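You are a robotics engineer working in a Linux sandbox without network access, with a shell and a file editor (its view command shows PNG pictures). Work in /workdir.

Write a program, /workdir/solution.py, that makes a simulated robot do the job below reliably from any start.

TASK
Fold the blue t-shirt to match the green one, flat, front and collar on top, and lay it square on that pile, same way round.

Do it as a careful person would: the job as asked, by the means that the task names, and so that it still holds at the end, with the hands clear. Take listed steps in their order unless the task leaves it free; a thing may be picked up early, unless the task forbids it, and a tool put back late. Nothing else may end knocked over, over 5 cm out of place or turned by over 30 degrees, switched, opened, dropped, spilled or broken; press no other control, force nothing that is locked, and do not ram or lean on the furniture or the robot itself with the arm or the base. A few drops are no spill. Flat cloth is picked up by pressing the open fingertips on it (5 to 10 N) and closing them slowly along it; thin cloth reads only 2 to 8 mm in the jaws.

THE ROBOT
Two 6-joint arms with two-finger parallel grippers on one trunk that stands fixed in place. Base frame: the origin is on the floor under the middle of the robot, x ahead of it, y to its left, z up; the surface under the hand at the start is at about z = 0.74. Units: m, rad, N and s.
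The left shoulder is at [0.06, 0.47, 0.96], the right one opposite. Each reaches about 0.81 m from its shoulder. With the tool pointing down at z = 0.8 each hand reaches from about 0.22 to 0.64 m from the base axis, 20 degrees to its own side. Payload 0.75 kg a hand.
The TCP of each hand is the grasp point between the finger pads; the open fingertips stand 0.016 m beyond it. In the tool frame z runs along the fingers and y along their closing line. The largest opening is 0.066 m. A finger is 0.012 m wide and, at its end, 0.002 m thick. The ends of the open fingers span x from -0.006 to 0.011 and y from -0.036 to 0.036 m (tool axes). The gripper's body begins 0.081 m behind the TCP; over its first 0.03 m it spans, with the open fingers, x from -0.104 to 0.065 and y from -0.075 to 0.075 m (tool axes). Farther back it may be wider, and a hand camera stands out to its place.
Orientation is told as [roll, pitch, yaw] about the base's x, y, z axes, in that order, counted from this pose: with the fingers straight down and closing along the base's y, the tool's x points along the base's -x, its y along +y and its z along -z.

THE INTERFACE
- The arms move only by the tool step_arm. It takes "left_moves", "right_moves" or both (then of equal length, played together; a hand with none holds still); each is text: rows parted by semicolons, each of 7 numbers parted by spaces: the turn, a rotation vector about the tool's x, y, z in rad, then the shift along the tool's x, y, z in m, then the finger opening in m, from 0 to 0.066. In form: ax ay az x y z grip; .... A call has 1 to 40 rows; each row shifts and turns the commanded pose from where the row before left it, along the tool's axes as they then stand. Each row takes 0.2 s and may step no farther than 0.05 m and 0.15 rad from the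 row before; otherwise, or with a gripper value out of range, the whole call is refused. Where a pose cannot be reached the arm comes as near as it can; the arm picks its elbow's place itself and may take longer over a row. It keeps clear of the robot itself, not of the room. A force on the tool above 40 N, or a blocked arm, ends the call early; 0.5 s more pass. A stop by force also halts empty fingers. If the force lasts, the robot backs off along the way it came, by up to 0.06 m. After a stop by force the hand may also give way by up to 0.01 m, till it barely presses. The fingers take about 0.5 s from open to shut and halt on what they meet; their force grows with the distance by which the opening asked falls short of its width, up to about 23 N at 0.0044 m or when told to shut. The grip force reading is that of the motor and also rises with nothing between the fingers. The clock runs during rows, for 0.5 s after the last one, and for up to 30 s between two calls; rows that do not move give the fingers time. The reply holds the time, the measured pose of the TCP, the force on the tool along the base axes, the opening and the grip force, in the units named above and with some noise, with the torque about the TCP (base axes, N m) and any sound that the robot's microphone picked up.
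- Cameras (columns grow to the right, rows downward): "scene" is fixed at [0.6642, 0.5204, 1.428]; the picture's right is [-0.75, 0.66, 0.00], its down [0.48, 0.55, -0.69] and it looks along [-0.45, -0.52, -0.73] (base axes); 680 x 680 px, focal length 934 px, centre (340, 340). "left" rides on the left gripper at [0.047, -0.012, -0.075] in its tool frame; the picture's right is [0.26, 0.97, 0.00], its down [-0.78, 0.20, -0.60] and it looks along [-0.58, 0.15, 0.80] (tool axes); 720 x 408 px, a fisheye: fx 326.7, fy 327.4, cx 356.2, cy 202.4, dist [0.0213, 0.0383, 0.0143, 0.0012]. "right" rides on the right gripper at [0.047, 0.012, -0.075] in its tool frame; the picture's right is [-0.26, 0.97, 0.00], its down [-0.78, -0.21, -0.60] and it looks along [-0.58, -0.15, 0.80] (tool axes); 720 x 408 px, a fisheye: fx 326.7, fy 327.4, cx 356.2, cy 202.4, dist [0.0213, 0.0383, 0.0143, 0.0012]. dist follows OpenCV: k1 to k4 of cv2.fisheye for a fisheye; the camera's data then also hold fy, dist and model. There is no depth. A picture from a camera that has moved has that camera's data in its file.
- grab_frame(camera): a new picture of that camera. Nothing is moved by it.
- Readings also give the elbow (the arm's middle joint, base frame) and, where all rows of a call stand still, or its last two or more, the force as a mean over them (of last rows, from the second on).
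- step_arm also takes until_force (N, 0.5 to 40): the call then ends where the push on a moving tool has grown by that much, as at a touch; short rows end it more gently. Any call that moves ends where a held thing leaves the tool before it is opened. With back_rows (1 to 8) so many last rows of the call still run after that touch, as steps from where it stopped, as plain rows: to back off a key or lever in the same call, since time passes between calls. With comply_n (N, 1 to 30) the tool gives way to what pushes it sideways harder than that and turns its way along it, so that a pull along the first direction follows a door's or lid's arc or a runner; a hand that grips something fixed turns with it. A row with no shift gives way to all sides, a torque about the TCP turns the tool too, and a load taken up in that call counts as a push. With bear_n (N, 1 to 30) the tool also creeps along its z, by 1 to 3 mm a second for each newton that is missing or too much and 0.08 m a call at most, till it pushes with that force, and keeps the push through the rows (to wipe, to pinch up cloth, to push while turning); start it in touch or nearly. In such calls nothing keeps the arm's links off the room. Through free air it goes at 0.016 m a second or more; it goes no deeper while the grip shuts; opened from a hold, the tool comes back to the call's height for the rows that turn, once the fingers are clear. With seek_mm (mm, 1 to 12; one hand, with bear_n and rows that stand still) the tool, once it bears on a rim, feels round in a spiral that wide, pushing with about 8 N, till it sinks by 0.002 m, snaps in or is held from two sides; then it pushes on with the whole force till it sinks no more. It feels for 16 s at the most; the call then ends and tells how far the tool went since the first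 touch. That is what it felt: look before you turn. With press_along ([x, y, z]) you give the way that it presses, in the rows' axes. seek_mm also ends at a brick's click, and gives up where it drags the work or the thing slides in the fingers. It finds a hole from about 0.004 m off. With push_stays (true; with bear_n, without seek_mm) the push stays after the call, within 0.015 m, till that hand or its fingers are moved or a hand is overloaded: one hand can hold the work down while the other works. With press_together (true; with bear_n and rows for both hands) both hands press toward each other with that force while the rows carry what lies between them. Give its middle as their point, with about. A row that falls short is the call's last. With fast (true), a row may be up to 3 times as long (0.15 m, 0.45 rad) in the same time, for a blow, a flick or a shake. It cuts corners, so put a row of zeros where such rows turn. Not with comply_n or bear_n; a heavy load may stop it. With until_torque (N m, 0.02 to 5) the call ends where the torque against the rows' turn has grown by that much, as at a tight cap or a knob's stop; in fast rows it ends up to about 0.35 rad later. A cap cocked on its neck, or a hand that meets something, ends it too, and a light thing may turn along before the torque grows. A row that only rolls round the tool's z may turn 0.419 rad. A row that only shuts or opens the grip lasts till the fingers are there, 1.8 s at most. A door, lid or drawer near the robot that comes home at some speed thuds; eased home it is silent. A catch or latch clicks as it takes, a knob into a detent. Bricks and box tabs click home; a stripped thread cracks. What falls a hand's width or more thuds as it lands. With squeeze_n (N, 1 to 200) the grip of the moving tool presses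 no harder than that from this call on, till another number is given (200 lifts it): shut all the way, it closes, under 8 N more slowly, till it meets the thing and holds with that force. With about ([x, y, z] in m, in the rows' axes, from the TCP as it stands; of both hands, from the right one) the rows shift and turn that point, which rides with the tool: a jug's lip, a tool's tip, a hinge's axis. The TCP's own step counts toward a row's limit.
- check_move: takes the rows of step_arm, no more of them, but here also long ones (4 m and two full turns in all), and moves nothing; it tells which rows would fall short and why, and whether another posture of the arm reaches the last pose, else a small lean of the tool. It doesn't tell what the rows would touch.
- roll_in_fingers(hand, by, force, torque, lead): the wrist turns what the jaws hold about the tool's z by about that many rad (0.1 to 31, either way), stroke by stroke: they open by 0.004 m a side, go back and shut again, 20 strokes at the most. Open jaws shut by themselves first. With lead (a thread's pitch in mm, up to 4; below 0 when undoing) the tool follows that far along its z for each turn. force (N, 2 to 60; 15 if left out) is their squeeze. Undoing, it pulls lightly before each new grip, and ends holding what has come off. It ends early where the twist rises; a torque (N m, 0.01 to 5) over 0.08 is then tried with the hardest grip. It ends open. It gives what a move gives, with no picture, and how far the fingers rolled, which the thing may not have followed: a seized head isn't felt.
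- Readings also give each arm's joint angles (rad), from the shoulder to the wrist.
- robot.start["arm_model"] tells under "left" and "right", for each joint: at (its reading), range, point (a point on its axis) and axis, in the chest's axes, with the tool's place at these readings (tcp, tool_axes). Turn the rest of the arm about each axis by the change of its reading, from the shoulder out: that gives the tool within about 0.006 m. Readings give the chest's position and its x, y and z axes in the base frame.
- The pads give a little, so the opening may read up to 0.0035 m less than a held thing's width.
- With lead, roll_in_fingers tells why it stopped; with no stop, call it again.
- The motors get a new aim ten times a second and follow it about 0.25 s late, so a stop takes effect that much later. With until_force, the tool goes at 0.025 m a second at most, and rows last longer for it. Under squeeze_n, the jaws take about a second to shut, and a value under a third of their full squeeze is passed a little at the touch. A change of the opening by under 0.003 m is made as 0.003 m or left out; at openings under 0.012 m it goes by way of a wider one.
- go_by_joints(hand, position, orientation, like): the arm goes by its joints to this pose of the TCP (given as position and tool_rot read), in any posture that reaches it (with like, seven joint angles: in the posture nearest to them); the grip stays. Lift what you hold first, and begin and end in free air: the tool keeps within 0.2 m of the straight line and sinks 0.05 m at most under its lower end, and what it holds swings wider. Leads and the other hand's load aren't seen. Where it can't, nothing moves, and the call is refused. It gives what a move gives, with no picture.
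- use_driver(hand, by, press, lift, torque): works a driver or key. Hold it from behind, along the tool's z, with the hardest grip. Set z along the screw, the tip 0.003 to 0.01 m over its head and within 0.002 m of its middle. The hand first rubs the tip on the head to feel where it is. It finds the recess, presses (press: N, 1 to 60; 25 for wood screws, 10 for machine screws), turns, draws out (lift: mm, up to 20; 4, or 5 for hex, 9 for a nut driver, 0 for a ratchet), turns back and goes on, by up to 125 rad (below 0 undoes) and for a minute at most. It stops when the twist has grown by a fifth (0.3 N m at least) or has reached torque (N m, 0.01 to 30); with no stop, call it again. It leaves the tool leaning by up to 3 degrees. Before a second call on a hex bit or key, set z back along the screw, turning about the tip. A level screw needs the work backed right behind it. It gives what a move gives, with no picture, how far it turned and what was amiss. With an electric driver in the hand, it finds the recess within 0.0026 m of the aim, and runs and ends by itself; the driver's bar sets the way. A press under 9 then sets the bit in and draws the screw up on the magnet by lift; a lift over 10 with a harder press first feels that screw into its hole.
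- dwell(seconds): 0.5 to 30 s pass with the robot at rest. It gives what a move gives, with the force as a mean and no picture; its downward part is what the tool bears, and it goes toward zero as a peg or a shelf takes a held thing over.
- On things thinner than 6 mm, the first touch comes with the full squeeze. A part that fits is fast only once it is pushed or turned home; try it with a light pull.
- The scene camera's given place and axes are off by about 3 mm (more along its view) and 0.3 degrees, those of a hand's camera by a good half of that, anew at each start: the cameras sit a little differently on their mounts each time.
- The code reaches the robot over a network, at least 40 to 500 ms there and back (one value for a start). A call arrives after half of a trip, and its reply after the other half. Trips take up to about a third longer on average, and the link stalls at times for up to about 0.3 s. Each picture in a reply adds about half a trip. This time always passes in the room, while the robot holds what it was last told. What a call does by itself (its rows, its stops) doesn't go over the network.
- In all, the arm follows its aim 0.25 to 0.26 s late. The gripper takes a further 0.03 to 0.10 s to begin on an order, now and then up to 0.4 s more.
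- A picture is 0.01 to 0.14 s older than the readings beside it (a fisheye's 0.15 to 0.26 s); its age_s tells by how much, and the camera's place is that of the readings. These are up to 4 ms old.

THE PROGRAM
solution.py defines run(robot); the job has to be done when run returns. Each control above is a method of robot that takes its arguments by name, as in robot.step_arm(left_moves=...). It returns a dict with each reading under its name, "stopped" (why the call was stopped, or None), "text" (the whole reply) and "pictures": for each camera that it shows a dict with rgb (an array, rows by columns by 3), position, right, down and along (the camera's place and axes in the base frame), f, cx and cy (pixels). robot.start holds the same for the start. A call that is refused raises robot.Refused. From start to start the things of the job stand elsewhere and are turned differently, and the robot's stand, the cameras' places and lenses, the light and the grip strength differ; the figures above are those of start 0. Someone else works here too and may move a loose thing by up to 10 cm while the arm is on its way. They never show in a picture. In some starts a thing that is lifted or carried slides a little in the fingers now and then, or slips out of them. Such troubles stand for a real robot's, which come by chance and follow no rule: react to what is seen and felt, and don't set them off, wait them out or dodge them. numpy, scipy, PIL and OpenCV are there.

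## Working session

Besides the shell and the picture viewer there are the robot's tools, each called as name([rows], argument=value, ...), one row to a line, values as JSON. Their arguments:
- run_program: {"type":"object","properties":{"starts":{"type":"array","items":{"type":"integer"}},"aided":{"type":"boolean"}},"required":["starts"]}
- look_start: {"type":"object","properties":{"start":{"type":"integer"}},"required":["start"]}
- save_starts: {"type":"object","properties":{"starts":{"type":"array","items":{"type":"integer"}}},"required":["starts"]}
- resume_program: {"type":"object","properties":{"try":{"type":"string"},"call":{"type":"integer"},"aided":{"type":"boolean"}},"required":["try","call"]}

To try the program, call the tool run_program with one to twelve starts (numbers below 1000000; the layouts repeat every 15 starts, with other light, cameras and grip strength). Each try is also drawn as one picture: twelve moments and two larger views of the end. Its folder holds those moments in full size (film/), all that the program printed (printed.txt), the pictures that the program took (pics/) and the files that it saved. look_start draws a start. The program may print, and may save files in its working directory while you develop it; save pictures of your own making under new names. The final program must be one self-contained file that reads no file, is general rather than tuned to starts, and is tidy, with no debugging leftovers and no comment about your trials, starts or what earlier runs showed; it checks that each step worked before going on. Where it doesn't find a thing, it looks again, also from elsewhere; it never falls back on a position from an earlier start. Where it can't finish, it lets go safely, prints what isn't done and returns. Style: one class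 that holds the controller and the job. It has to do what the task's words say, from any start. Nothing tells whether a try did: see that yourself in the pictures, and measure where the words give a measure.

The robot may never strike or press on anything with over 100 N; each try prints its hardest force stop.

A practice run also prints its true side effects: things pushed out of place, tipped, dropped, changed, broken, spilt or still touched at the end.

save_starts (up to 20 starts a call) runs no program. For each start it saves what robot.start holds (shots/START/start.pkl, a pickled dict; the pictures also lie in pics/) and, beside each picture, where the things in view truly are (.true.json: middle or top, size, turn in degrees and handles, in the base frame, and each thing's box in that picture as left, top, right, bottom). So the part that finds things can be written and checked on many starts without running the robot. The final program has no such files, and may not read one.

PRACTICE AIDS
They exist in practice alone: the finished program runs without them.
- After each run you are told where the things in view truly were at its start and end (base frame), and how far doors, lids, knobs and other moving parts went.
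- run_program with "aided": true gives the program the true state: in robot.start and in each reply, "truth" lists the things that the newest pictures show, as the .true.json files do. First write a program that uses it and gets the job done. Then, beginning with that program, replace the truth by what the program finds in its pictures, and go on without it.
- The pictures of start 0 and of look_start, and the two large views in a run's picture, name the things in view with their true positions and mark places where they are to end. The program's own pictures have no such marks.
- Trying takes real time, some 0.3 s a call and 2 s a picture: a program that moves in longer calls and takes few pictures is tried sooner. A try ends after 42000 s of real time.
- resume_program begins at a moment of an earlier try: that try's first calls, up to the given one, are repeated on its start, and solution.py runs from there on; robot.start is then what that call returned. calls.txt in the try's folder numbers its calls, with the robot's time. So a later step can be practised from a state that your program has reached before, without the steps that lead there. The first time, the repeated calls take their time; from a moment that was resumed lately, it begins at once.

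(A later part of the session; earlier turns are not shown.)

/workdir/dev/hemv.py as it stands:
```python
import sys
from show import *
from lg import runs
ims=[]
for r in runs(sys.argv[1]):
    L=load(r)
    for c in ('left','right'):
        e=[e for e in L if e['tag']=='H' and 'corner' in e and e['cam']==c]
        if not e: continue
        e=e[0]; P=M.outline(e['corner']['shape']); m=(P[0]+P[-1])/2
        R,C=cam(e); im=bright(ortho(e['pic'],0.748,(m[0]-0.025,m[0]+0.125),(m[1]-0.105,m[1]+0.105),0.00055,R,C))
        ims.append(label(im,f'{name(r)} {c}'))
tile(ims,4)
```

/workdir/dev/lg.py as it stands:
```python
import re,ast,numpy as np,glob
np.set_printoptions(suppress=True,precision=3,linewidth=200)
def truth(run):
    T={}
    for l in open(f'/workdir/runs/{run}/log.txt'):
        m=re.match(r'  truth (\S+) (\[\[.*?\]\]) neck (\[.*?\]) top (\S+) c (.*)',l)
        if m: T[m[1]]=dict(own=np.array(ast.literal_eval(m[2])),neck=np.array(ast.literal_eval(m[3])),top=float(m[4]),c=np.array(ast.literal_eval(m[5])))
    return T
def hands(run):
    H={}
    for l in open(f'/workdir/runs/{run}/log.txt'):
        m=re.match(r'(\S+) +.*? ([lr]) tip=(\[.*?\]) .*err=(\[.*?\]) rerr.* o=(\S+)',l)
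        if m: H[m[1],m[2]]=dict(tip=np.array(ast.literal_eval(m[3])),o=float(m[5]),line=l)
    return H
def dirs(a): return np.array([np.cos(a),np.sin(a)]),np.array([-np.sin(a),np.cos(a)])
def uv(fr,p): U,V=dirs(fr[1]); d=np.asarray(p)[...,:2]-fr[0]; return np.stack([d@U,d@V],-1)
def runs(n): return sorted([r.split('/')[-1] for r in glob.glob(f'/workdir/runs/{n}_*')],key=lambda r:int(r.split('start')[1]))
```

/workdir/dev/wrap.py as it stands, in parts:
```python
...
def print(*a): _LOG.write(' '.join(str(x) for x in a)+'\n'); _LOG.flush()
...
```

run_program(starts=[0,1,2,15,16,17,9,8,12,24,23,27], aided=true)

```text
start 0: the program ran to its end; ended at 82 s after 61 calls; force stops 0; side effects: none; picture: runs/019_start0/film.png
truly, at the start (base frame, m): blue t-shirt middle [0.522, 0.172, 0.742], its own corners (two of the hem, then the upper outer ends) [[0.268, 0.043, 0.742], [0.319, 0.372, 0.742], [0.675, 0.403, 0.743], [0.596, -0.095, 0.743]], the middle of its top edge [0.722, 0.141, 0.742], 100% lying open; folded green t-shirt middle [0.499, -0.256, 0.771], turned -83.0 degrees; folded red t-shirt middle [0.501, -0.26, 0.75], turned -85.0 degrees
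truly, at the end (base frame, m): blue t-shirt middle [0.499, 0.017, 0.747], its own corners (two of the hem, then the upper outer ends) [[0.291, -0.019, 0.757], [0.301, 0.041, 0.761], [0.61, -0.02, 0.762], [0.608, 0.056, 0.754]], the middle of its top edge [0.698, 0.022, 0.742], 53% lying open; folded green t-shirt middle [0.499, -0.256, 0.771], turned -83.0 degrees; folded red t-shirt middle [0.501, -0.26, 0.75], turned -85.0 degrees

start 1: the program ran to its end; ended at 97 s after 67 calls; force stops 0; side effects: none; picture: runs/019_start1/film.png
truly, at the start (base frame, m): blue t-shirt middle [0.526, 0.11, 0.742], its own corners (two of the hem, then the upper outer ends) [[0.332, -0.099, 0.742], [0.266, 0.227, 0.742], [0.588, 0.38, 0.743], [0.689, -0.114, 0.743]], the middle of its top edge [0.725, 0.151, 0.742], 100% lying open; folded green t-shirt middle [0.572, -0.359, 0.771], turned -112.0 degrees; folded red t-shirt middle [0.566, -0.362, 0.75], turned -114.0 degrees
truly, at the end (base frame, m): blue t-shirt middle [0.503, 0.023, 0.748], its own corners (two of the hem, then the upper outer ends) [[0.293, -0.011, 0.758], [0.3, 0.048, 0.776], [0.61, -0.032, 0.76], [0.595, 0.085, 0.75]], the middle of its top edge [0.702, 0.046, 0.742], 49% lying open; folded green t-shirt middle [0.572, -0.359, 0.771], turned -112.0 degrees; folded red t-shirt middle [0.566, -0.362, 0.75], turned -114.0 degrees

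start 2: the program ran to its end; ended at 85 s after 61 calls; force stops 0; side effects: none; picture: runs/019_start2/film.png
truly, at the start (base frame, m): blue t-shirt middle [0.522, 0.084, 0.742], its own corners (two of the hem, then the upper outer ends) [[0.25, -0.001, 0.742], [0.354, 0.315, 0.742], [0.71, 0.287, 0.743], [0.552, -0.192, 0.743]], the middle of its top edge [0.714, 0.02, 0.742], 100% lying open; folded green t-shirt middle [0.411, -0.404, 0.771], turned -82.0 degrees; folded red t-shirt middle [0.413, -0.408, 0.75], turned -85.0 degrees
truly, at the end (base frame, m): blue t-shirt middle [0.491, 0.016, 0.747], its own corners (two of the hem, then the upper outer ends) [[0.284, -0.017, 0.757], [0.283, 0.052, 0.766], [0.594, -0.041, 0.761], [0.6, 0.082, 0.755]], the middle of its top edge [0.691, 0.032, 0.742], 51% lying open; folded green t-shirt middle [0.411, -0.404, 0.771], turned -82.0 degrees; folded red t-shirt middle [0.413, -0.408, 0.75], turned -85.0 degrees

start 15: the program ran to its end; ended at 80 s after 61 calls; force stops 0; side effects: none; picture: runs/019_start15/film.png
truly, at the start (base frame, m): blue t-shirt middle [0.522, 0.172, 0.742], its own corners (two of the hem, then the upper outer ends) [[0.268, 0.043, 0.742], [0.319, 0.372, 0.742], [0.675, 0.403, 0.743], [0.596, -0.095, 0.743]], the middle of its top edge [0.722, 0.141, 0.742], 100% lying open; folded green t-shirt middle [0.499, -0.256, 0.771], turned -83.0 degrees; folded red t-shirt middle [0.501, -0.26, 0.75], turned -85.0 degrees
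truly, at the end (base frame, m): blue t-shirt middle [0.5, 0.013, 0.747], its own corners (two of the hem, then the upper outer ends) [[0.289, -0.022, 0.757], [0.287, 0.024, 0.76], [0.607, -0.037, 0.753], [0.602, 0.061, 0.749]], the middle of its top edge [0.7, 0.015, 0.742], 52% lying open; folded green t-shirt middle [0.499, -0.256, 0.771], turned -83.0 degrees; folded red t-shirt middle [0.501, -0.26, 0.75], turned -85.0 degrees

start 16: the program ran to its end; ended at 99 s after 67 calls; force stops 0; side effects: none; picture: runs/019_start16/film.png
truly, at the start (base frame, m): blue t-shirt middle [0.526, 0.11, 0.742], its own corners (two of the hem, then the upper outer ends) [[0.332, -0.099, 0.742], [0.266, 0.227, 0.742], [0.588, 0.38, 0.743], [0.689, -0.114, 0.743]], the middle of its top edge [0.725, 0.151, 0.742], 100% lying open
truly, at the end (base frame, m): blue t-shirt middle [0.506, 0.026, 0.747], its own corners (two of the hem, then the upper outer ends) [[0.288, -0.002, 0.76], [0.306, 0.074, 0.763], [0.619, -0.03, 0.761], [0.606, 0.08, 0.75]], the middle of its top edge [0.706, 0.02, 0.742], 53% lying open; folded green t-shirt middle [0.572, -0.359, 0.771], turned -112.0 degrees; folded red t-shirt middle [0.566, -0.362, 0.75], turned -114.0 degrees

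start 17: the program ran to its end; ended at 86 s after 61 calls; force stops 0; side effects: none; picture: runs/019_start17/film.png
truly, at the start (base frame, m): blue t-shirt middle [0.522, 0.084, 0.742], its own corners (two of the hem, then the upper outer ends) [[0.25, -0.001, 0.742], [0.354, 0.315, 0.742], [0.71, 0.288, 0.743], [0.552, -0.192, 0.743]], the middle of its top edge [0.714, 0.02, 0.742], 100% lying open; folded green t-shirt middle [0.411, -0.404, 0.771], turned -82.0 degrees; folded red t-shirt middle [0.413, -0.408, 0.75], turned -85.0 degrees
truly, at the end (base frame, m): blue t-shirt middle [0.494, 0.011, 0.748], its own corners (two of the hem, then the upper outer ends) [[0.279, -0.001, 0.754], [0.293, 0.054, 0.776], [0.599, -0.035, 0.768], [0.605, 0.057, 0.757]], the middle of its top edge [0.691, 0.013, 0.742], 50% lying open; folded green t-shirt middle [0.411, -0.404, 0.771], turned -82.0 degrees; folded red t-shirt middle [0.413, -0.408, 0.75], turned -85.0 degrees

start 9: the program ran to its end; ended at 74 s after 61 calls; force stops 0; side effects: none; picture: runs/019_start9/film.png
truly, at the start (base frame, m): blue t-shirt middle [0.513, 0.174, 0.742], its own corners (two of the hem, then the upper outer ends) [[0.281, 0.008, 0.742], [0.282, 0.341, 0.742], [0.628, 0.426, 0.743], [0.627, -0.079, 0.743]], the middle of its top edge [0.716, 0.174, 0.742], 100% lying open; folded green t-shirt middle [0.441, -0.314, 0.771], turned -87.0 degrees
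truly, at the end (base frame, m): blue t-shirt middle [0.49, 0.028, 0.747], its own corners (two of the hem, then the upper outer ends) [[0.272, -0.007, 0.756], [0.28, 0.064, 0.772], [0.602, -0.012, 0.761], [0.584, 0.098, 0.749]], the middle of its top edge [0.692, 0.025, 0.742], 49% lying open; folded green t-shirt middle [0.441, -0.314, 0.771], turned -87.0 degrees; folded red t-shirt middle [0.442, -0.321, 0.75], turned -90.0 degrees

start 8: the program ran to its end; ended at 92 s after 67 calls; force stops 0; side effects: none; picture: runs/019_start8/film.png
truly, at the start (base frame, m): blue t-shirt middle [0.516, 0.193, 0.742], its own corners (two of the hem, then the upper outer ends) [[0.298, 0.01, 0.742], [0.273, 0.342, 0.742], [0.612, 0.453, 0.743], [0.65, -0.05, 0.743]], the middle of its top edge [0.718, 0.209, 0.742], 100% lying open; folded green t-shirt middle [0.4, -0.335, 0.771], turned -88.0 degrees; folded red t-shirt middle [0.4, -0.342, 0.75], turned -90.0 degrees
truly, at the end (base frame, m): blue t-shirt middle [0.499, 0.012, 0.748], its own corners (two of the hem, then the upper outer ends) [[0.289, -0.017, 0.751], [0.28, 0.053, 0.768], [0.612, -0.022, 0.761], [0.599, 0.056, 0.75]], the middle of its top edge [0.697, 0.016, 0.742], 50% lying open; folded green t-shirt middle [0.4, -0.335, 0.771], turned -88.0 degrees; folded red t-shirt middle [0.4, -0.342, 0.75], turned -90.0 degrees

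start 12: the program ran to its end; ended at 86 s after 61 calls; force stops 0; side effects: none; picture: runs/019_start12/film.png
truly, at the start (base frame, m): blue t-shirt middle [0.502, 0.112, 0.742], its own corners (two of the hem, then the upper outer ends) [[0.288, -0.075, 0.742], [0.256, 0.256, 0.742], [0.591, 0.374, 0.742], [0.641, -0.128, 0.743]], the middle of its top edge [0.704, 0.132, 0.742], 100% lying open; folded green t-shirt middle [0.514, -0.313, 0.771], turned -92.0 degrees; folded red t-shirt middle [0.513, -0.324, 0.75], turned -95.0 degrees
truly, at the end (base frame, m): blue t-shirt middle [0.492, 0.028, 0.748], its own corners (two of the hem, then the upper outer ends) [[0.274, -0.005, 0.755], [0.282, 0.018, 0.762], [0.602, -0.013, 0.767], [0.583, 0.099, 0.749]], the middle of its top edge [0.693, 0.037, 0.742], 48% lying open; folded green t-shirt middle [0.514, -0.313, 0.771], turned -92.0 degrees; folded red t-shirt middle [0.513, -0.324, 0.75], turned -95.0 degrees

start 24: the program ran to its end; ended at 101 s after 61 calls; force stops 0; side effects: none; picture: runs/019_start24/film.png
truly, at the start (base frame, m): blue t-shirt middle [0.513, 0.174, 0.742], its own corners (two of the hem, then the upper outer ends) [[0.281, 0.008, 0.742], [0.282, 0.341, 0.742], [0.628, 0.426, 0.743], [0.627, -0.079, 0.743]], the middle of its top edge [0.716, 0.174, 0.742], 100% lying open; folded green t-shirt middle [0.441, -0.314, 0.771], turned -87.0 degrees; folded red t-shirt middle [0.442, -0.321, 0.75], turned -90.0 degrees
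truly, at the end (base frame, m): blue t-shirt middle [0.492, 0.029, 0.748], its own corners (two of the hem, then the upper outer ends) [[0.284, -0.011, 0.759], [0.272, 0.029, 0.762], [0.597, -0.016, 0.757], [0.589, 0.092, 0.749]], the middle of its top edge [0.691, 0.059, 0.742], 47% lying open; folded green t-shirt middle [0.441, -0.314, 0.771], turned -87.0 degrees; folded red t-shirt middle [0.442, -0.321, 0.75], turned -90.0 degrees

start 23: the program ran to its end; ended at 90 s after 67 calls; force stops 0; side effects: none; picture: runs/019_start23/film.png
truly, at the start (base frame, m): blue t-shirt middle [0.516, 0.193, 0.742], its own corners (two of the hem, then the upper outer ends) [[0.298, 0.01, 0.742], [0.273, 0.342, 0.742], [0.611, 0.454, 0.743], [0.65, -0.05, 0.743]], the middle of its top edge [0.718, 0.209, 0.742], 100% lying open; folded green t-shirt middle [0.4, -0.335, 0.771], turned -88.0 degrees; folded red t-shirt middle [0.4, -0.342, 0.75], turned -90.0 degrees
truly, at the end (base frame, m): blue t-shirt middle [0.5, 0.025, 0.747], its own corners (two of the hem, then the upper outer ends) [[0.289, 0.004, 0.756], [0.299, 0.055, 0.759], [0.612, -0.017, 0.758], [0.593, 0.083, 0.754]], the middle of its top edge [0.7, 0.016, 0.742], 51% lying open; folded green t-shirt middle [0.4, -0.335, 0.771], turned -88.0 degrees; folded red t-shirt middle [0.4, -0.342, 0.75], turned -90.0 degrees

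start 27: the program ran to its end; ended at 92 s after 61 calls; force stops 0; side effects: none; picture: runs/019_start27/film.png
truly, at the start (base frame, m): blue t-shirt middle [0.502, 0.113, 0.742], its own corners (two of the hem, then the upper outer ends) [[0.288, -0.075, 0.742], [0.256, 0.256, 0.742], [0.591, 0.374, 0.742], [0.641, -0.128, 0.743]], the middle of its top edge [0.704, 0.132, 0.742], 100% lying open; folded green t-shirt middle [0.514, -0.313, 0.771], turned -92.0 degrees; folded red t-shirt middle [0.513, -0.324, 0.75], turned -95.0 degrees
truly, at the end (base frame, m): blue t-shirt middle [0.487, 0.023, 0.748], its own corners (two of the hem, then the upper outer ends) [[0.27, -0.012, 0.756], [0.276, 0.041, 0.76], [0.597, -0.021, 0.759], [0.583, 0.071, 0.749]], the middle of its top edge [0.688, 0.021, 0.742], 50% lying open; folded green t-shirt middle [0.514, -0.313, 0.771], turned -92.0 degrees; folded red t-shirt middle [0.513, -0.324, 0.75], turned -95.0 degrees
```

```bash
cd /workdir/dev; python flap.py 019; python hemv.py 019
```

```text
0 [-1 [82 95]] R [- 5 90 100] [1 [84 84]] L [3 79 93 14 101 99] gap 61 Hdown 61
1 [-1 [79 92]] R [- 12 91 81] [1 [80 86]] L [7 82 72 15 94 85] gap 59 Hdown 59
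2 [-1 [81 94]] R [- 4 78 86] [1 [90 86]] L [12 97 80 6 79 92] gap 69 Hdown 69
8 [-1 [82 95]] R [- 5 86 86] [1 [87 87]] L [4 80 95 10 96 87] gap 71 Hdown 71
9 [-1 [81 94]] R [- 8 81 77] [1 [87 90]] L [9 81 100 2 90 78] gap 71 Hdown 71
12 [-1 [81 94]] R [- 6 91 72] [1 [83 94]] L [10 76 86 7 94 78] gap 24 Hdown 24
15 [-1 [82 95]] R [- 7 90 92] [1 [84 84]] L [5 79 88 11 97 92] gap 46 Hdown 46
16 [-1 [80 93]] R [- 8 85 76] [1 [84 90]] L [9 89 94 7 88 83] gap 78 Hdown 78
17 [-1 [81 94]] R [- 4 83 89] [1 [86 84]] L [13 83 81 10 81 96] gap 57 Hdown 57
23 [-1 [83 96]] R [- 9 83 79] [1 [89 92]] L [7 90 102 6 87 79] gap 52 Hdown 52
24 [-1 [82 95]] R [- 1 82 92] [1 [88 84]] L [1 89 83 7 72 91] gap 42 Hdown 42
27 [-1 [81 94]] R [- 9 97 76] [1 [81 92]] L [4 79 91 8 101 81] gap 53 Hdown 53
```

View /tmp/a.png

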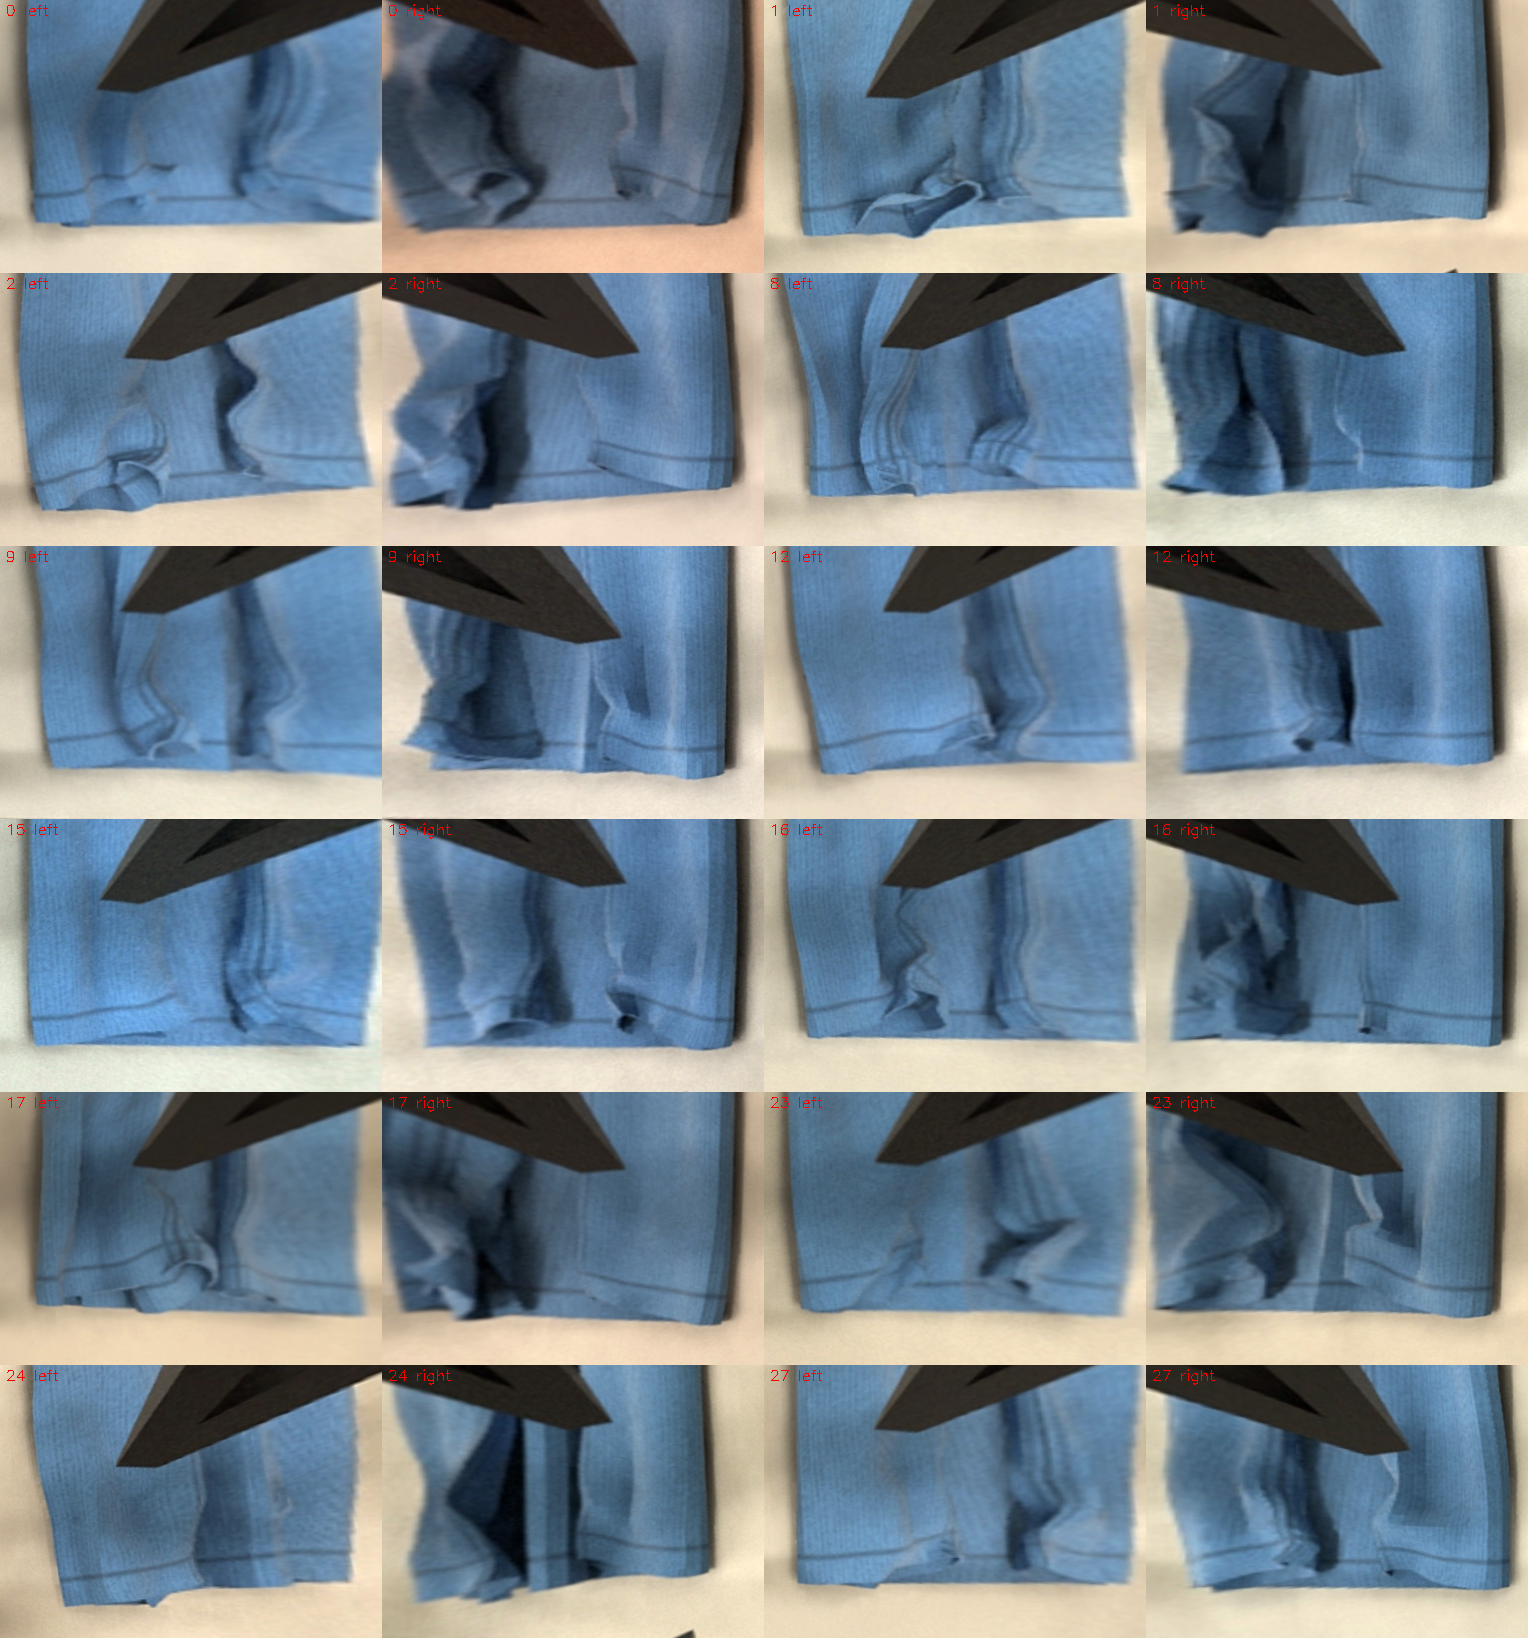

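```bash
cd /workdir/dev; grep -B7 -A6 "SHORT H" ../runs/018_start0/log.txt | grep -v truth | cut -c1-220; echo; grep -B7 -A6 "SHORT H" ../runs/016_start0/log.txt | grep -v truth | cut -c1-220; echo; grep -B6 -A8 "SHORT pre" ../runs/018_start11/log.txt | grep -v truth| cut -c1-220; sed -n 44,54p ../runs/018_start11/calls.txt | cut -c1-300; grep -h "Hpress" ../runs/018_*/log.txt | cut -c1-150; grep CAL ../runs/018_start{0,11}/log.txt | cut -c1-200
```

```text
  other 0.79
  shift H left [ 4. -1.]
  shift H right [0. 0.]
  Hpress     c=78 t=82.4 w=843 l tip=[0.292, 0.081, 0.748] rot=[-103, -5, -37] err=[3, -1, 11] F=[-8.5, 14.3, 22.4] o=0.0558
  Hpress     c=78 t=82.4 w=843 r tip=[0.299, -0.053, 0.75] rot=[109, -10, 37] err=[-1, 6, 13] F=[-4.0, -3.6, 9.8] o=0.0537
SHORT H 81 ['stopped in row 1 (left hand): the force on the tool passed its limit at 40 N (the readings are from after the stop); the commanded pose is now the measured one']
  Hshut      c=82 t=89.1 w=1027 l tip=[0.292, 0.08, 0.749] rot=[-102, -5, -37] err=[0, 0, 1] F=[0.5, -0.4, 2.7] o=0.0043
  Hshut      c=82 t=89.1 w=1027 r tip=[0.302, -0.051, 0.751] rot=[109, -10, 37] err=[0, 0, 0] F=[2.2, 0.7, 3.2] o=0.0047
  Hheld      c=85 t=91.8 w=1106 l tip=[0.247, 0.084, 0.905] rot=[-101, -8, -35] err=[1, 4, -10] F=[1.4, -2.8, -2.2] o=0.0043
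  Hheld      c=85 t=91.8 w=1106 r tip=[0.257, -0.058, 0.903] rot=[108, -12, 34] err=[-1, -1, -12] F=[2.7, 3.1, -2.5] o=0.0047

  other 0.64
  shift H left [ 4. -0.]
  shift H right [-1. -0.]
  Hpress     c=78 t=80.3 w=1172 l tip=[0.28, 0.09, 0.748] rot=[-104, -6, -36] err=[3, 1, 11] F=[-7.6, 15.8, 23.2] o=0.0493
  Hpress     c=78 t=80.3 w=1172 r tip=[0.284, -0.046, 0.749] rot=[107, -9, 36] err=[0, 6, 12] F=[-3.1, -4.2, 9.8] o=0.0483
SHORT H 81 ['stopped in row 1 (left hand): the force on the tool passed its limit at 40 N (the readings are from after the stop); the commanded pose is now the measured one']
  Hshut      c=82 t=82.8 w=1240 l tip=[0.28, 0.088, 0.749] rot=[-104, -6, -36] err=[0, 0, 1] F=[2.8, -1.0, 3.6] o=0.003
  Hshut      c=82 t=82.8 w=1240 r tip=[0.286, -0.045, 0.75] rot=[107, -9, 36] err=[0, 0, 0] F=[-0.2, -0.1, 4.1] o=0.0055
  Hheld      c=85 t=85.4 w=1299 l tip=[0.236, 0.094, 0.904] rot=[-102, -9, -34] err=[0, 4, -11] F=[0.9, -2.1, -3.6] o=0.0027
  Hheld      c=85 t=85.4 w=1299 r tip=[0.24, -0.051, 0.904] rot=[106, -10, 34] err=[-1, -2, -11] F=[0.7, 2.7, -2.3] o=0.0055

  Rdown      c=39 t=48.6 w=442 l tip=[0.305, -0.035, 0.751] rot=[-6, -4, -32] err=[-3, 4, -17] F=[3.8, -6.1, -3.8] o=0.0027
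  Rdown      c=39 t=48.6 w=442 r tip=[0.624, 0.003, 0.773] rot=[-6, 34, 29] err=[-1, 1, 5] F=[-7.2, -7.4, 2.6] o=0.0019
FIT R blue 2 0.99 fr=[0.267, -0.006] -4.0 cuts=[nan, nan, nan, 8.0, 78.0, 90.0] t=59.5 w=547 c=47
  other 0.67
SHORT pre 49 ['stopped in row 4 (right hand): the force on the tool passed its limit at 40 N (the readings are from after the stop); the commanded pose is now the measured one']
BRING [0.04 0.  ]
FIT pre blue 2 0.99 fr=[0.272, 0.005] -6.0 cuts=[nan, nan, nan, 12.0, 79.0, 89.0] t=70.5 w=617 c=53
  shift L left [-2.  3.]
  shift L right [8. 3.]
  Lpress     c=58 t=79.6 w=647 l tip=[0.637, 0.212, 0.741] rot=[-22, 13, -7] err=[-1, -5, 12] F=[-4.3, 1.5, 1.7] o=0.0391
  Lpress     c=58 t=79.6 w=647 r tip=[0.313, 0.167, 0.747] rot=[70, 13, 26] err=[2, 2, 18] F=[-4.0, -13.6, 11.4] o=0.0494
44 54.0 s step_arm
45 59.5 s step_arm
46 59.8 s grab_frame
47 60.2 s grab_frame
48 64.4 s step_arm
49 66.1 s step_arm
50 67.5 s step_arm
51 70.5 s step_arm
52 70.9 s grab_frame
53 71.3 s grab_frame
54 74.7 s step_arm
  Hpress     c=78 t=82.4 w=843 l tip=[0.292, 0.081, 0.748] rot=[-103, -5, -37] err=[3, -1, 11] F=[-8.5, 14.3, 22.4] o=0.0558
  Hpress     c=78 t=82.4 w=843 r tip=[0.299, -0.053, 0.75] rot=[109, -10, 37] err=[-1, 6, 13] F=[-4.0, -3.6, 9.8] o=0.0537
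  Hpress     c=84 t=102.0 w=934 l tip=[0.284, 0.041, 0.745] rot=[-98, -3, -37] err=[1, -1, 8] F=[-1.8, 3.0, 5.5] o=0.058
  Hpress     c=84 t=102.0 w=934 r tip=[0.303, -0.07, 0.749] rot=[113, -12, 36] err=[0, 3, 12] F=[-4.2, -4.1, 9.5] o=0.0585
  Hpress     c=84 t=88.6 w=819 l tip=[0.288, 0.069, 0.744] rot=[-105, -7, -37] err=[3, -2, 7] F=[-3.2, 4.5, 12.9] o=0.0576
  Hpress     c=84 t=88.6 w=819 r tip=[0.296, -0.042, 0.747] rot=[106, -8, 37] err=[1, 5, 10] F=[-3.3, -4.0, 6.7] o=0.0578
  Hpress     c=91 t=123.1 w=1445 l tip=[0.273, 0.037, 0.747] rot=[-101, -5, -37] err=[-1, -2, 10] F=[-1.8, 3.4, 3.0] o=0.0543
  Hpress     c=91 t=123.1 w=1445 r tip=[0.293, -0.062, 0.748] rot=[110, -10, 36] err=[0, 2, 11] F=[-3.1, -4.3, 8.4] o=0.0543
  Hpress     c=84 t=115.6 w=1340 l tip=[0.287, 0.058, 0.744] rot=[-98, -3, -37] err=[3, 0, 7] F=[-4.5, 4.1, 10.2] o=0.0536
  Hpress     c=84 t=115.6 w=1340 r tip=[0.298, -0.068, 0.75] rot=[113, -13, 36] err=[1, 4, 13] F=[-3.7, -4.3, 10.0] o=0.0542
  Hpress     c=84 t=104.4 w=1063 l tip=[0.288, 0.062, 0.751] rot=[-101, -4, -38] err=[2, -4, 14] F=[-3.9, 4.1, 11.0] o=0.0574
  Hpress     c=84 t=104.4 w=1063 r tip=[0.29, -0.042, 0.749] rot=[111, -11, 36] err=[2, 4, 12] F=[-2.4, -3.5, 7.7] o=0.0571
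  Hpress     c=78 t=96.1 w=1020 l tip=[0.29, 0.032, 0.747] rot=[-100, -4, -37] err=[3, -1, 10] F=[-2.5, 3.7, 8.4] o=0.0577
  Hpress     c=78 t=96.1 w=1020 r tip=[0.298, -0.065, 0.749] rot=[111, -11, 36] err=[3, 4, 12] F=[-3.1, -5.1, 10.0] o=0.0577
  Hpress     c=84 t=93.9 w=883 l tip=[0.285, 0.062, 0.744] rot=[-102, -5, -37] err=[3, -1, 7] F=[-2.9, 3.4, 8.3] o=0.054
  Hpress     c=84 t=93.9 w=883 r tip=[0.299, -0.067, 0.751] rot=[110, -10, 37] err=[1, 7, 14] F=[-4.4, -3.3, 10.5] o=0.0538
  Hpress     c=90 t=111.4 w=1032 l tip=[0.293, 0.02, 0.745] rot=[-109, -10, -36] err=[1, -2, 8] F=[-2.5, 3.9, 4.4] o=0.058
  Hpress     c=90 t=111.4 w=1032 r tip=[0.288, -0.072, 0.75] rot=[102, -5, 38] err=[2, 7, 13] F=[-3.1, -2.9, 11.0] o=0.058
  Hpress     c=84 t=150.9 w=1789 l tip=[0.284, 0.083, 0.747] rot=[-107, -9, -37] err=[1, -2, 10] F=[-2.5, 3.0, 9.8] o=0.0536
  Hpress     c=84 t=150.9 w=1789 r tip=[0.288, -0.035, 0.749] rot=[104, -7, 37] err=[0, 3, 12] F=[-2.5, -3.5, 8.7] o=0.0542
  Hpress     c=84 t=98.3 w=981 l tip=[0.284, 0.053, 0.751] rot=[-100, -4, -38] err=[3, -4, 14] F=[-3.0, 3.2, 12.4] o=0.054
  Hpress     c=84 t=98.3 w=981 r tip=[0.303, -0.073, 0.749] rot=[111, -11, 36] err=[0, 6, 12] F=[-2.7, -3.8, 9.5] o=0.054
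  Hpress     c=78 t=76.1 w=775 l tip=[0.292, 0.081, 0.751] rot=[-104, -6, -38] err=[3, -6, 14] F=[-4.7, 6.4, 17.2] o=0.058
  Hpress     c=78 t=76.1 w=775 r tip=[0.286, -0.032, 0.747] rot=[108, -10, 37] err=[-1, 4, 10] F=[-2.5, -4.0, 6.3] o=0.0574
../runs/018_start0/log.txt:CAL {'left': [-0.4, 0.3, -0.9, 2.3, 1.1, -0.9], 'right': [2.0, -0.2, 0.2, -4.2, -1.7, -5.1]} fr=[0.295, 0.209] -8.9 cuts=[nan, nan, nan, nan, nan, nan] t 12.1
../runs/018_start11/log.txt:CAL {'left': [2.0, 1.8, -2.5, -5.4, -1.4, 0.4], 'right': [-2.0, -0.4, 0.4, 2.5, -1.0, 0.2]} fr=[0.27, 0.154] -10.4 cuts=[nan, nan, nan, nan, nan, nan] t 14.4
```

```bash
cd /workdir/dev; cat > crease.py <<'E'
import re,ast,sys,numpy as np
from lg import runs
import main as M
rows=[]
for n in sys.argv[1:]:
  for r in runs(n):
    L=open(f'/workdir/runs/{r}/log.txt').read().split('\n'); fr=None; ask=None; k=0; shift={}
    for i,l in enumerate(L):
        m=re.match(r'CREASE (\S+) \[(.*?)\]',l)
        if m: side=int(m[1]); ask=np.array(m[2].split(),float)*1000; k+=1; tips={}
        m=re.match(r'GRASP (.*) goal \[(.*?)\]',l)
        if m: goal=np.array(m[2].split(),float); g=ast.literal_eval(m[1])
        m=re.match(r'FIT (\S+) blue .*fr=(\[.*?\]) (\S+) cuts=(\[.*?\])',l)
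        if m:
            new=np.r_[ast.literal_eval(m[2]),float(m[3])]; cuts=np.array(eval(m[4],{'nan':np.nan}))
            if ask is not None and m[1] in 'RL' and not np.isnan(cuts[:3] if side>0 else cuts[3:]).any():
                c=cuts[:3] if side>0 else cuts[3:]
                t=re.match(r'  truth \S+ (\[\[.*?\]\]) neck (\[.*?\]) top (\S+) c (.*)',L[i+1]); own,neck,cc=(np.array(ast.literal_eval(t[j])) for j in(1,2,4))
                ga=np.degrees(goal[2]); cuff='left' if side>0 else 'right'
                rows.append([k,int(r.split('start')[1]),side,(goal[0]-fr[0])*1000,side*(goal[1]-fr[1])*1000,side*(ga-fr[2]),c[1]-ask[0],c[2]-ask[1],(new[0]-goal[0])*1000,side*(new[1]-goal[1])*1000,side*(new[2]-ga),side*(g[cuff][1][0]-fr[2]),np.hypot(*g[cuff][1][1:]),int(n)]); ask=None
            fr=new
R=np.array(rows); np.set_printoptions(suppress=True,linewidth=200,precision=1)
print('k start side dx dy turn | ehem esh | endx endy enda | cuffyaw tilt run')
for k in(1,2):
    A=R[R[:,0]==k]; A=A[np.argsort(A[:,5])]; print(A.round().astype(int))
    for j,nm in((6,'hem'),(7,'sh')):
        X=np.c_[np.ones(len(A)),A[:,3:6]]; b=np.linalg.lstsq(X,A[:,j],rcond=None)[0]; print(nm,'mean',A[:,j].mean().round(1),'sd',A[:,j].std().round(1),b.round(3).tolist(),'res',(A[:,j]-X@b).std().round(1))
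E
python crease.py 016 017 018 019
```

```text
k start side dx dy turn | ehem esh | endx endy enda | cuffyaw tilt run
[[  1   2  -1 -28 160 -12   1  -9  -6  -7   1 -16   0  16]
 [  1   2  -1 -29 158 -12  -1 -10  -5  -8   1 -16   0  18]
 [  1   2  -1 -29 159 -12  -3  -8  -6  -6   1 -16   0  19]
 [  1   2  -1 -29 158 -12   0 -10  -5  -6   1 -16   0  17]
 [  1  17  -1 -25 164 -12   2  -5  -9  -6   0 -16   0  19]
 [  1  25  -1  -8 243 -11   9  -5  -8  -9   0 -16  10  16]
 [  1  25  -1  -9 244 -11   7  -1  -8  -9   0 -16  10  17]
 [  1  10  -1 -13 242 -11   1  -1  -7 -11   0 -16  12  18]
 [  1  11  -1  17 156  -4  -4  -1 -15   3  -2 -16   4  17]
 [  1  11  -1  15 156  -4  -2  -3 -16   1  -2 -16   4  18]
 [  1   0  -1 -11 217  -3   8   5 -12 -18   1 -16  26  19]
 [  1   0  -1 -11 217  -3   5   2 -10 -29   3 -16  26  18]
 [  1   0  -1 -12 216  -3   7   1 -10 -23   2 -16  26  17]
 [  1   0  -1 -11 216  -3   3   6  -9 -23   2 -16  26  16]
 [  1  11  -1  11 131  -3 -11  -9 -10   8  -2 -16   4  16]
 [  1  15  -1 -11 217  -3   8  -3  -8 -13   1 -16  26  19]
 [  1  13  -1   4 245  -1  -2 -22  -4 -12   3 -26  30  18]
 [  1   3  -1  10 205   1   2  -3 -13 -12   1 -16  26  18]
 [  1   3  -1  31 202   1   1  -2 -17  -9  -1 -21  20  16]
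 [  1  22  -1  16  84   2   1  -4 -16  -5  -1 -16   4  16]
 [  1   3  -1  41 206   2   2  -1 -16  -6  -1 -16  20  17]
 [  1   7  -1  15  82   2  -6 -17  -9  -9   1 -16   6  18]
 [  1   9  -1  -7 182   5  -4 -19  -9 -27   6 -26  34  18]
 [  1   9  -1  -7 182   6   0 -17  -6 -18   4 -21  36  19]
 [  1   9  -1  -8 181   6  -3 -22  -8 -14   4 -21  36  16]
 [  1   9  -1  -8 182   6  -1 -17  -7 -13   3 -21  36  17]
 [  1  24  -1  -9 176   6   0  -3  -6 -21   2 -21  36  19]
 [  1  14  -1   5  55   8   1 -15 -11 -25   4 -16  16  18]
 [  1   5   1  37  65   8 -11  -9 -21 -13   1 -16  10  16]
 [  1  21  -1  37 120   9 -10  -5 -23   9  -3 -16  18  16]
 [  1   6  -1  34 126   9  -6 -11 -25  -5   0 -16  22  18]
 [  1  23  -1  37 183  11   0 -17 -11 -14   3 -26  34  19]
 [  1   8  -1  39 176  11   0 -14 -19  -1  -1 -26  32  16]
 [  1   5   1  49  89  11 -15   0 -27   0  -1 -16  16  18]
 [  1   8  -1  39 177  11   4  -9 -15  -5   0 -21  34  19]
 [  1   8  -1  38 178  11   3 -10 -18  -1  -1 -26  34  17]
 [  1   5   1  51  89  11 -15  -7 -25   0  -1 -16  16  17]
 [  1  12  -1   2  98  12  10 -22  -4 -18   4 -16  30  19]
 [  1  12  -1   2  98  12   7 -18  -7 -17   3 -16  30  17]
 [  1  27  -1   1 103  12  16 -18  -6 -24   4 -16  32  19]
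 [  1   4  -1  25  92  18   1 -21 -10  -6   2 -16  36  17]
 [  1   1  -1   9  61  18   7 -16  -9 -20   3 -16  36  17]
 [  1  19  -1  29  97  19   4  -3 -13 -14   2 -16  38  16]
 [  1   1  -1   8  60  19   7  -9  -7 -19   3 -16  36  16]
 [  1   1  -1   8  58  19   9  -9  -8 -17   3 -16  36  18]
 [  1   1  -1   9  59  19  12 -11  -8 -19   3 -16  36  19]
 [  1  16  -1  14  64  19   5 -17  -9 -21   4 -16  36  19]]
hem mean 1.0 sd 6.6 [-5.909, -0.226, 0.044, 0.56] res 5.0
sh mean -8.9 sd 7.5 [-10.177, 0.121, 0.013, -0.442] res 6.4
[[  2  21   1  23  39   4 -14   6 -28  -3  -1 -16  10  16]
 [  2  11   1  10  38   4   1 -10 -16 -27   5 -16  12  16]
 [  2   3   1  16  24   5 -19  -7 -31  -6   1 -16  12  17]
 [  2   5  -1  25  30   5  -2  13 -35 -14  -1 -16  10  17]
 [  2  22   1  16  25   5  -6  -2 -25 -14   1 -16  12  16]
 [  2   8   1  19  29   6 -14   4 -25   4  -2 -16  12  16]
 [  2   8   1  18  29   6 -12   4 -26   2  -2 -16  14  17]
 [  2   3   1  17  22   6 -27   2 -31  -8   1 -16  12  16]
 [  2  11   1  14  24   6  -1 -15 -18 -38   6 -16  14  17]
 [  2  10   1   7  22   6   0  -2 -16 -13   1 -16  14  18]
 [  2   6   1  25  25   6 -15   1 -21   9  -3 -16  12  18]
 [  2  11   1  11  22   6  -9  -5 -22 -38   6 -16  14  18]
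 [  2   8   1  15  25   6  -7   8 -22 -13   0 -16  14  19]
 [  2  17   1   9  24   6  -3  -3 -25  -9   0 -16  16  19]
 [  2  25   1   8  22   6   1  -9 -21 -26   4 -16  16  17]
 [  2  25   1   8  22   6   5 -13 -21 -12   2 -16  16  16]
 [  2   2   1   6  24   7   7  -6 -19 -30   5 -16  18  19]
 [  2   2   1   6  23   7  -5   0 -20 -34   5 -16  18  16]
 [  2   2   1   5  24   7  -6   4 -19 -36   5 -16  18  17]
 [  2   0   1  12  22   7  -5   9 -21  -6   0 -16  16  19]
 [  2   3   1  13  22   7   0   7 -18 -29   3 -16  16  18]
 [  2   5  -1  21  22   7   2  -6 -26  -3   0 -16  14  16]
 [  2   2   1   5  22   7  -7   2 -20 -42   6 -16  18  18]
 [  2   7   1   9  22   7  -6   1 -19 -30   4 -16  18  18]
 [  2  15   1   8  22   8  -5   4 -19  -4  -1 -16  18  19]
 [  2  24   1   6  22   8   1  -1 -13 -44   7 -16  18  19]
 [  2  19   1  13  22   8  -5   1 -23 -18   2 -16  16  16]
 [  2   4   1  10  24   8 -16   2 -20 -19   2 -16  18  17]
 [  2   0   1   9  22   8  -7  10 -20 -15   1 -16  16  16]
 [  2   0   1  10  22   8 -11  14 -20 -28   3 -16  18  17]
 [  2  23   1  11  22   9   1  10 -21  -7  -1 -16  18  19]
 [  2   9   1   7  22   9  -1   1 -18  -6   0 -16  20  17]
 [  2  13   1   4  22   9   4  -2 -15 -46   7 -16  22  18]
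 [  2   1   1   8  22   9   1 -11 -20 -41   7 -16  20  18]
 [  2   0   1  10  22   9  -2   2 -15 -27   3 -16  18  18]
 [  2   1   1   7  22   9   5  -3 -17 -30   4 -16  20  16]
 [  2  12   1   7  22   9 -15  -5 -26   1  -1 -16  20  17]
 [  2   1   1   8  22   9   2 -14 -23 -26   4 -16  20  19]
 [  2   1   1   9  22   9  -4  21  -8 -16  -2 -16  20  17]
 [  2   9   1   8  22  10  -7   7 -19  -4  -1 -16  22  16]
 [  2  27   1   6  22  10  -2  -1 -20  -4  -1 -16  20  19]
 [  2   9   1   6  22  10  -6  10 -20 -12   0 -16  22  19]
 [  2  16   1   9  22  10   5   4 -21  -9   0 -16  20  19]
 [  2  12   1   4  22  10  -7  -8 -20 -11   2 -16  22  19]
 [  2  14   1  11  22  10  -9   4 -23 -26   4 -16  20  18]
 [  2   5  -1   0  22  11  -9   4 -23 -29   4 -11  22  18]
 [  2   9   1   9  22  12 -15   9 -19  -4  -1 -11  22  18]]
hem mean -5.2 sd 7.0 [5.011, -0.55, -0.03, -0.493] res 6.5
sh mean 0.9 sd 7.6 [-29.362, 0.58, 0.303, 2.272] res 6.9
```

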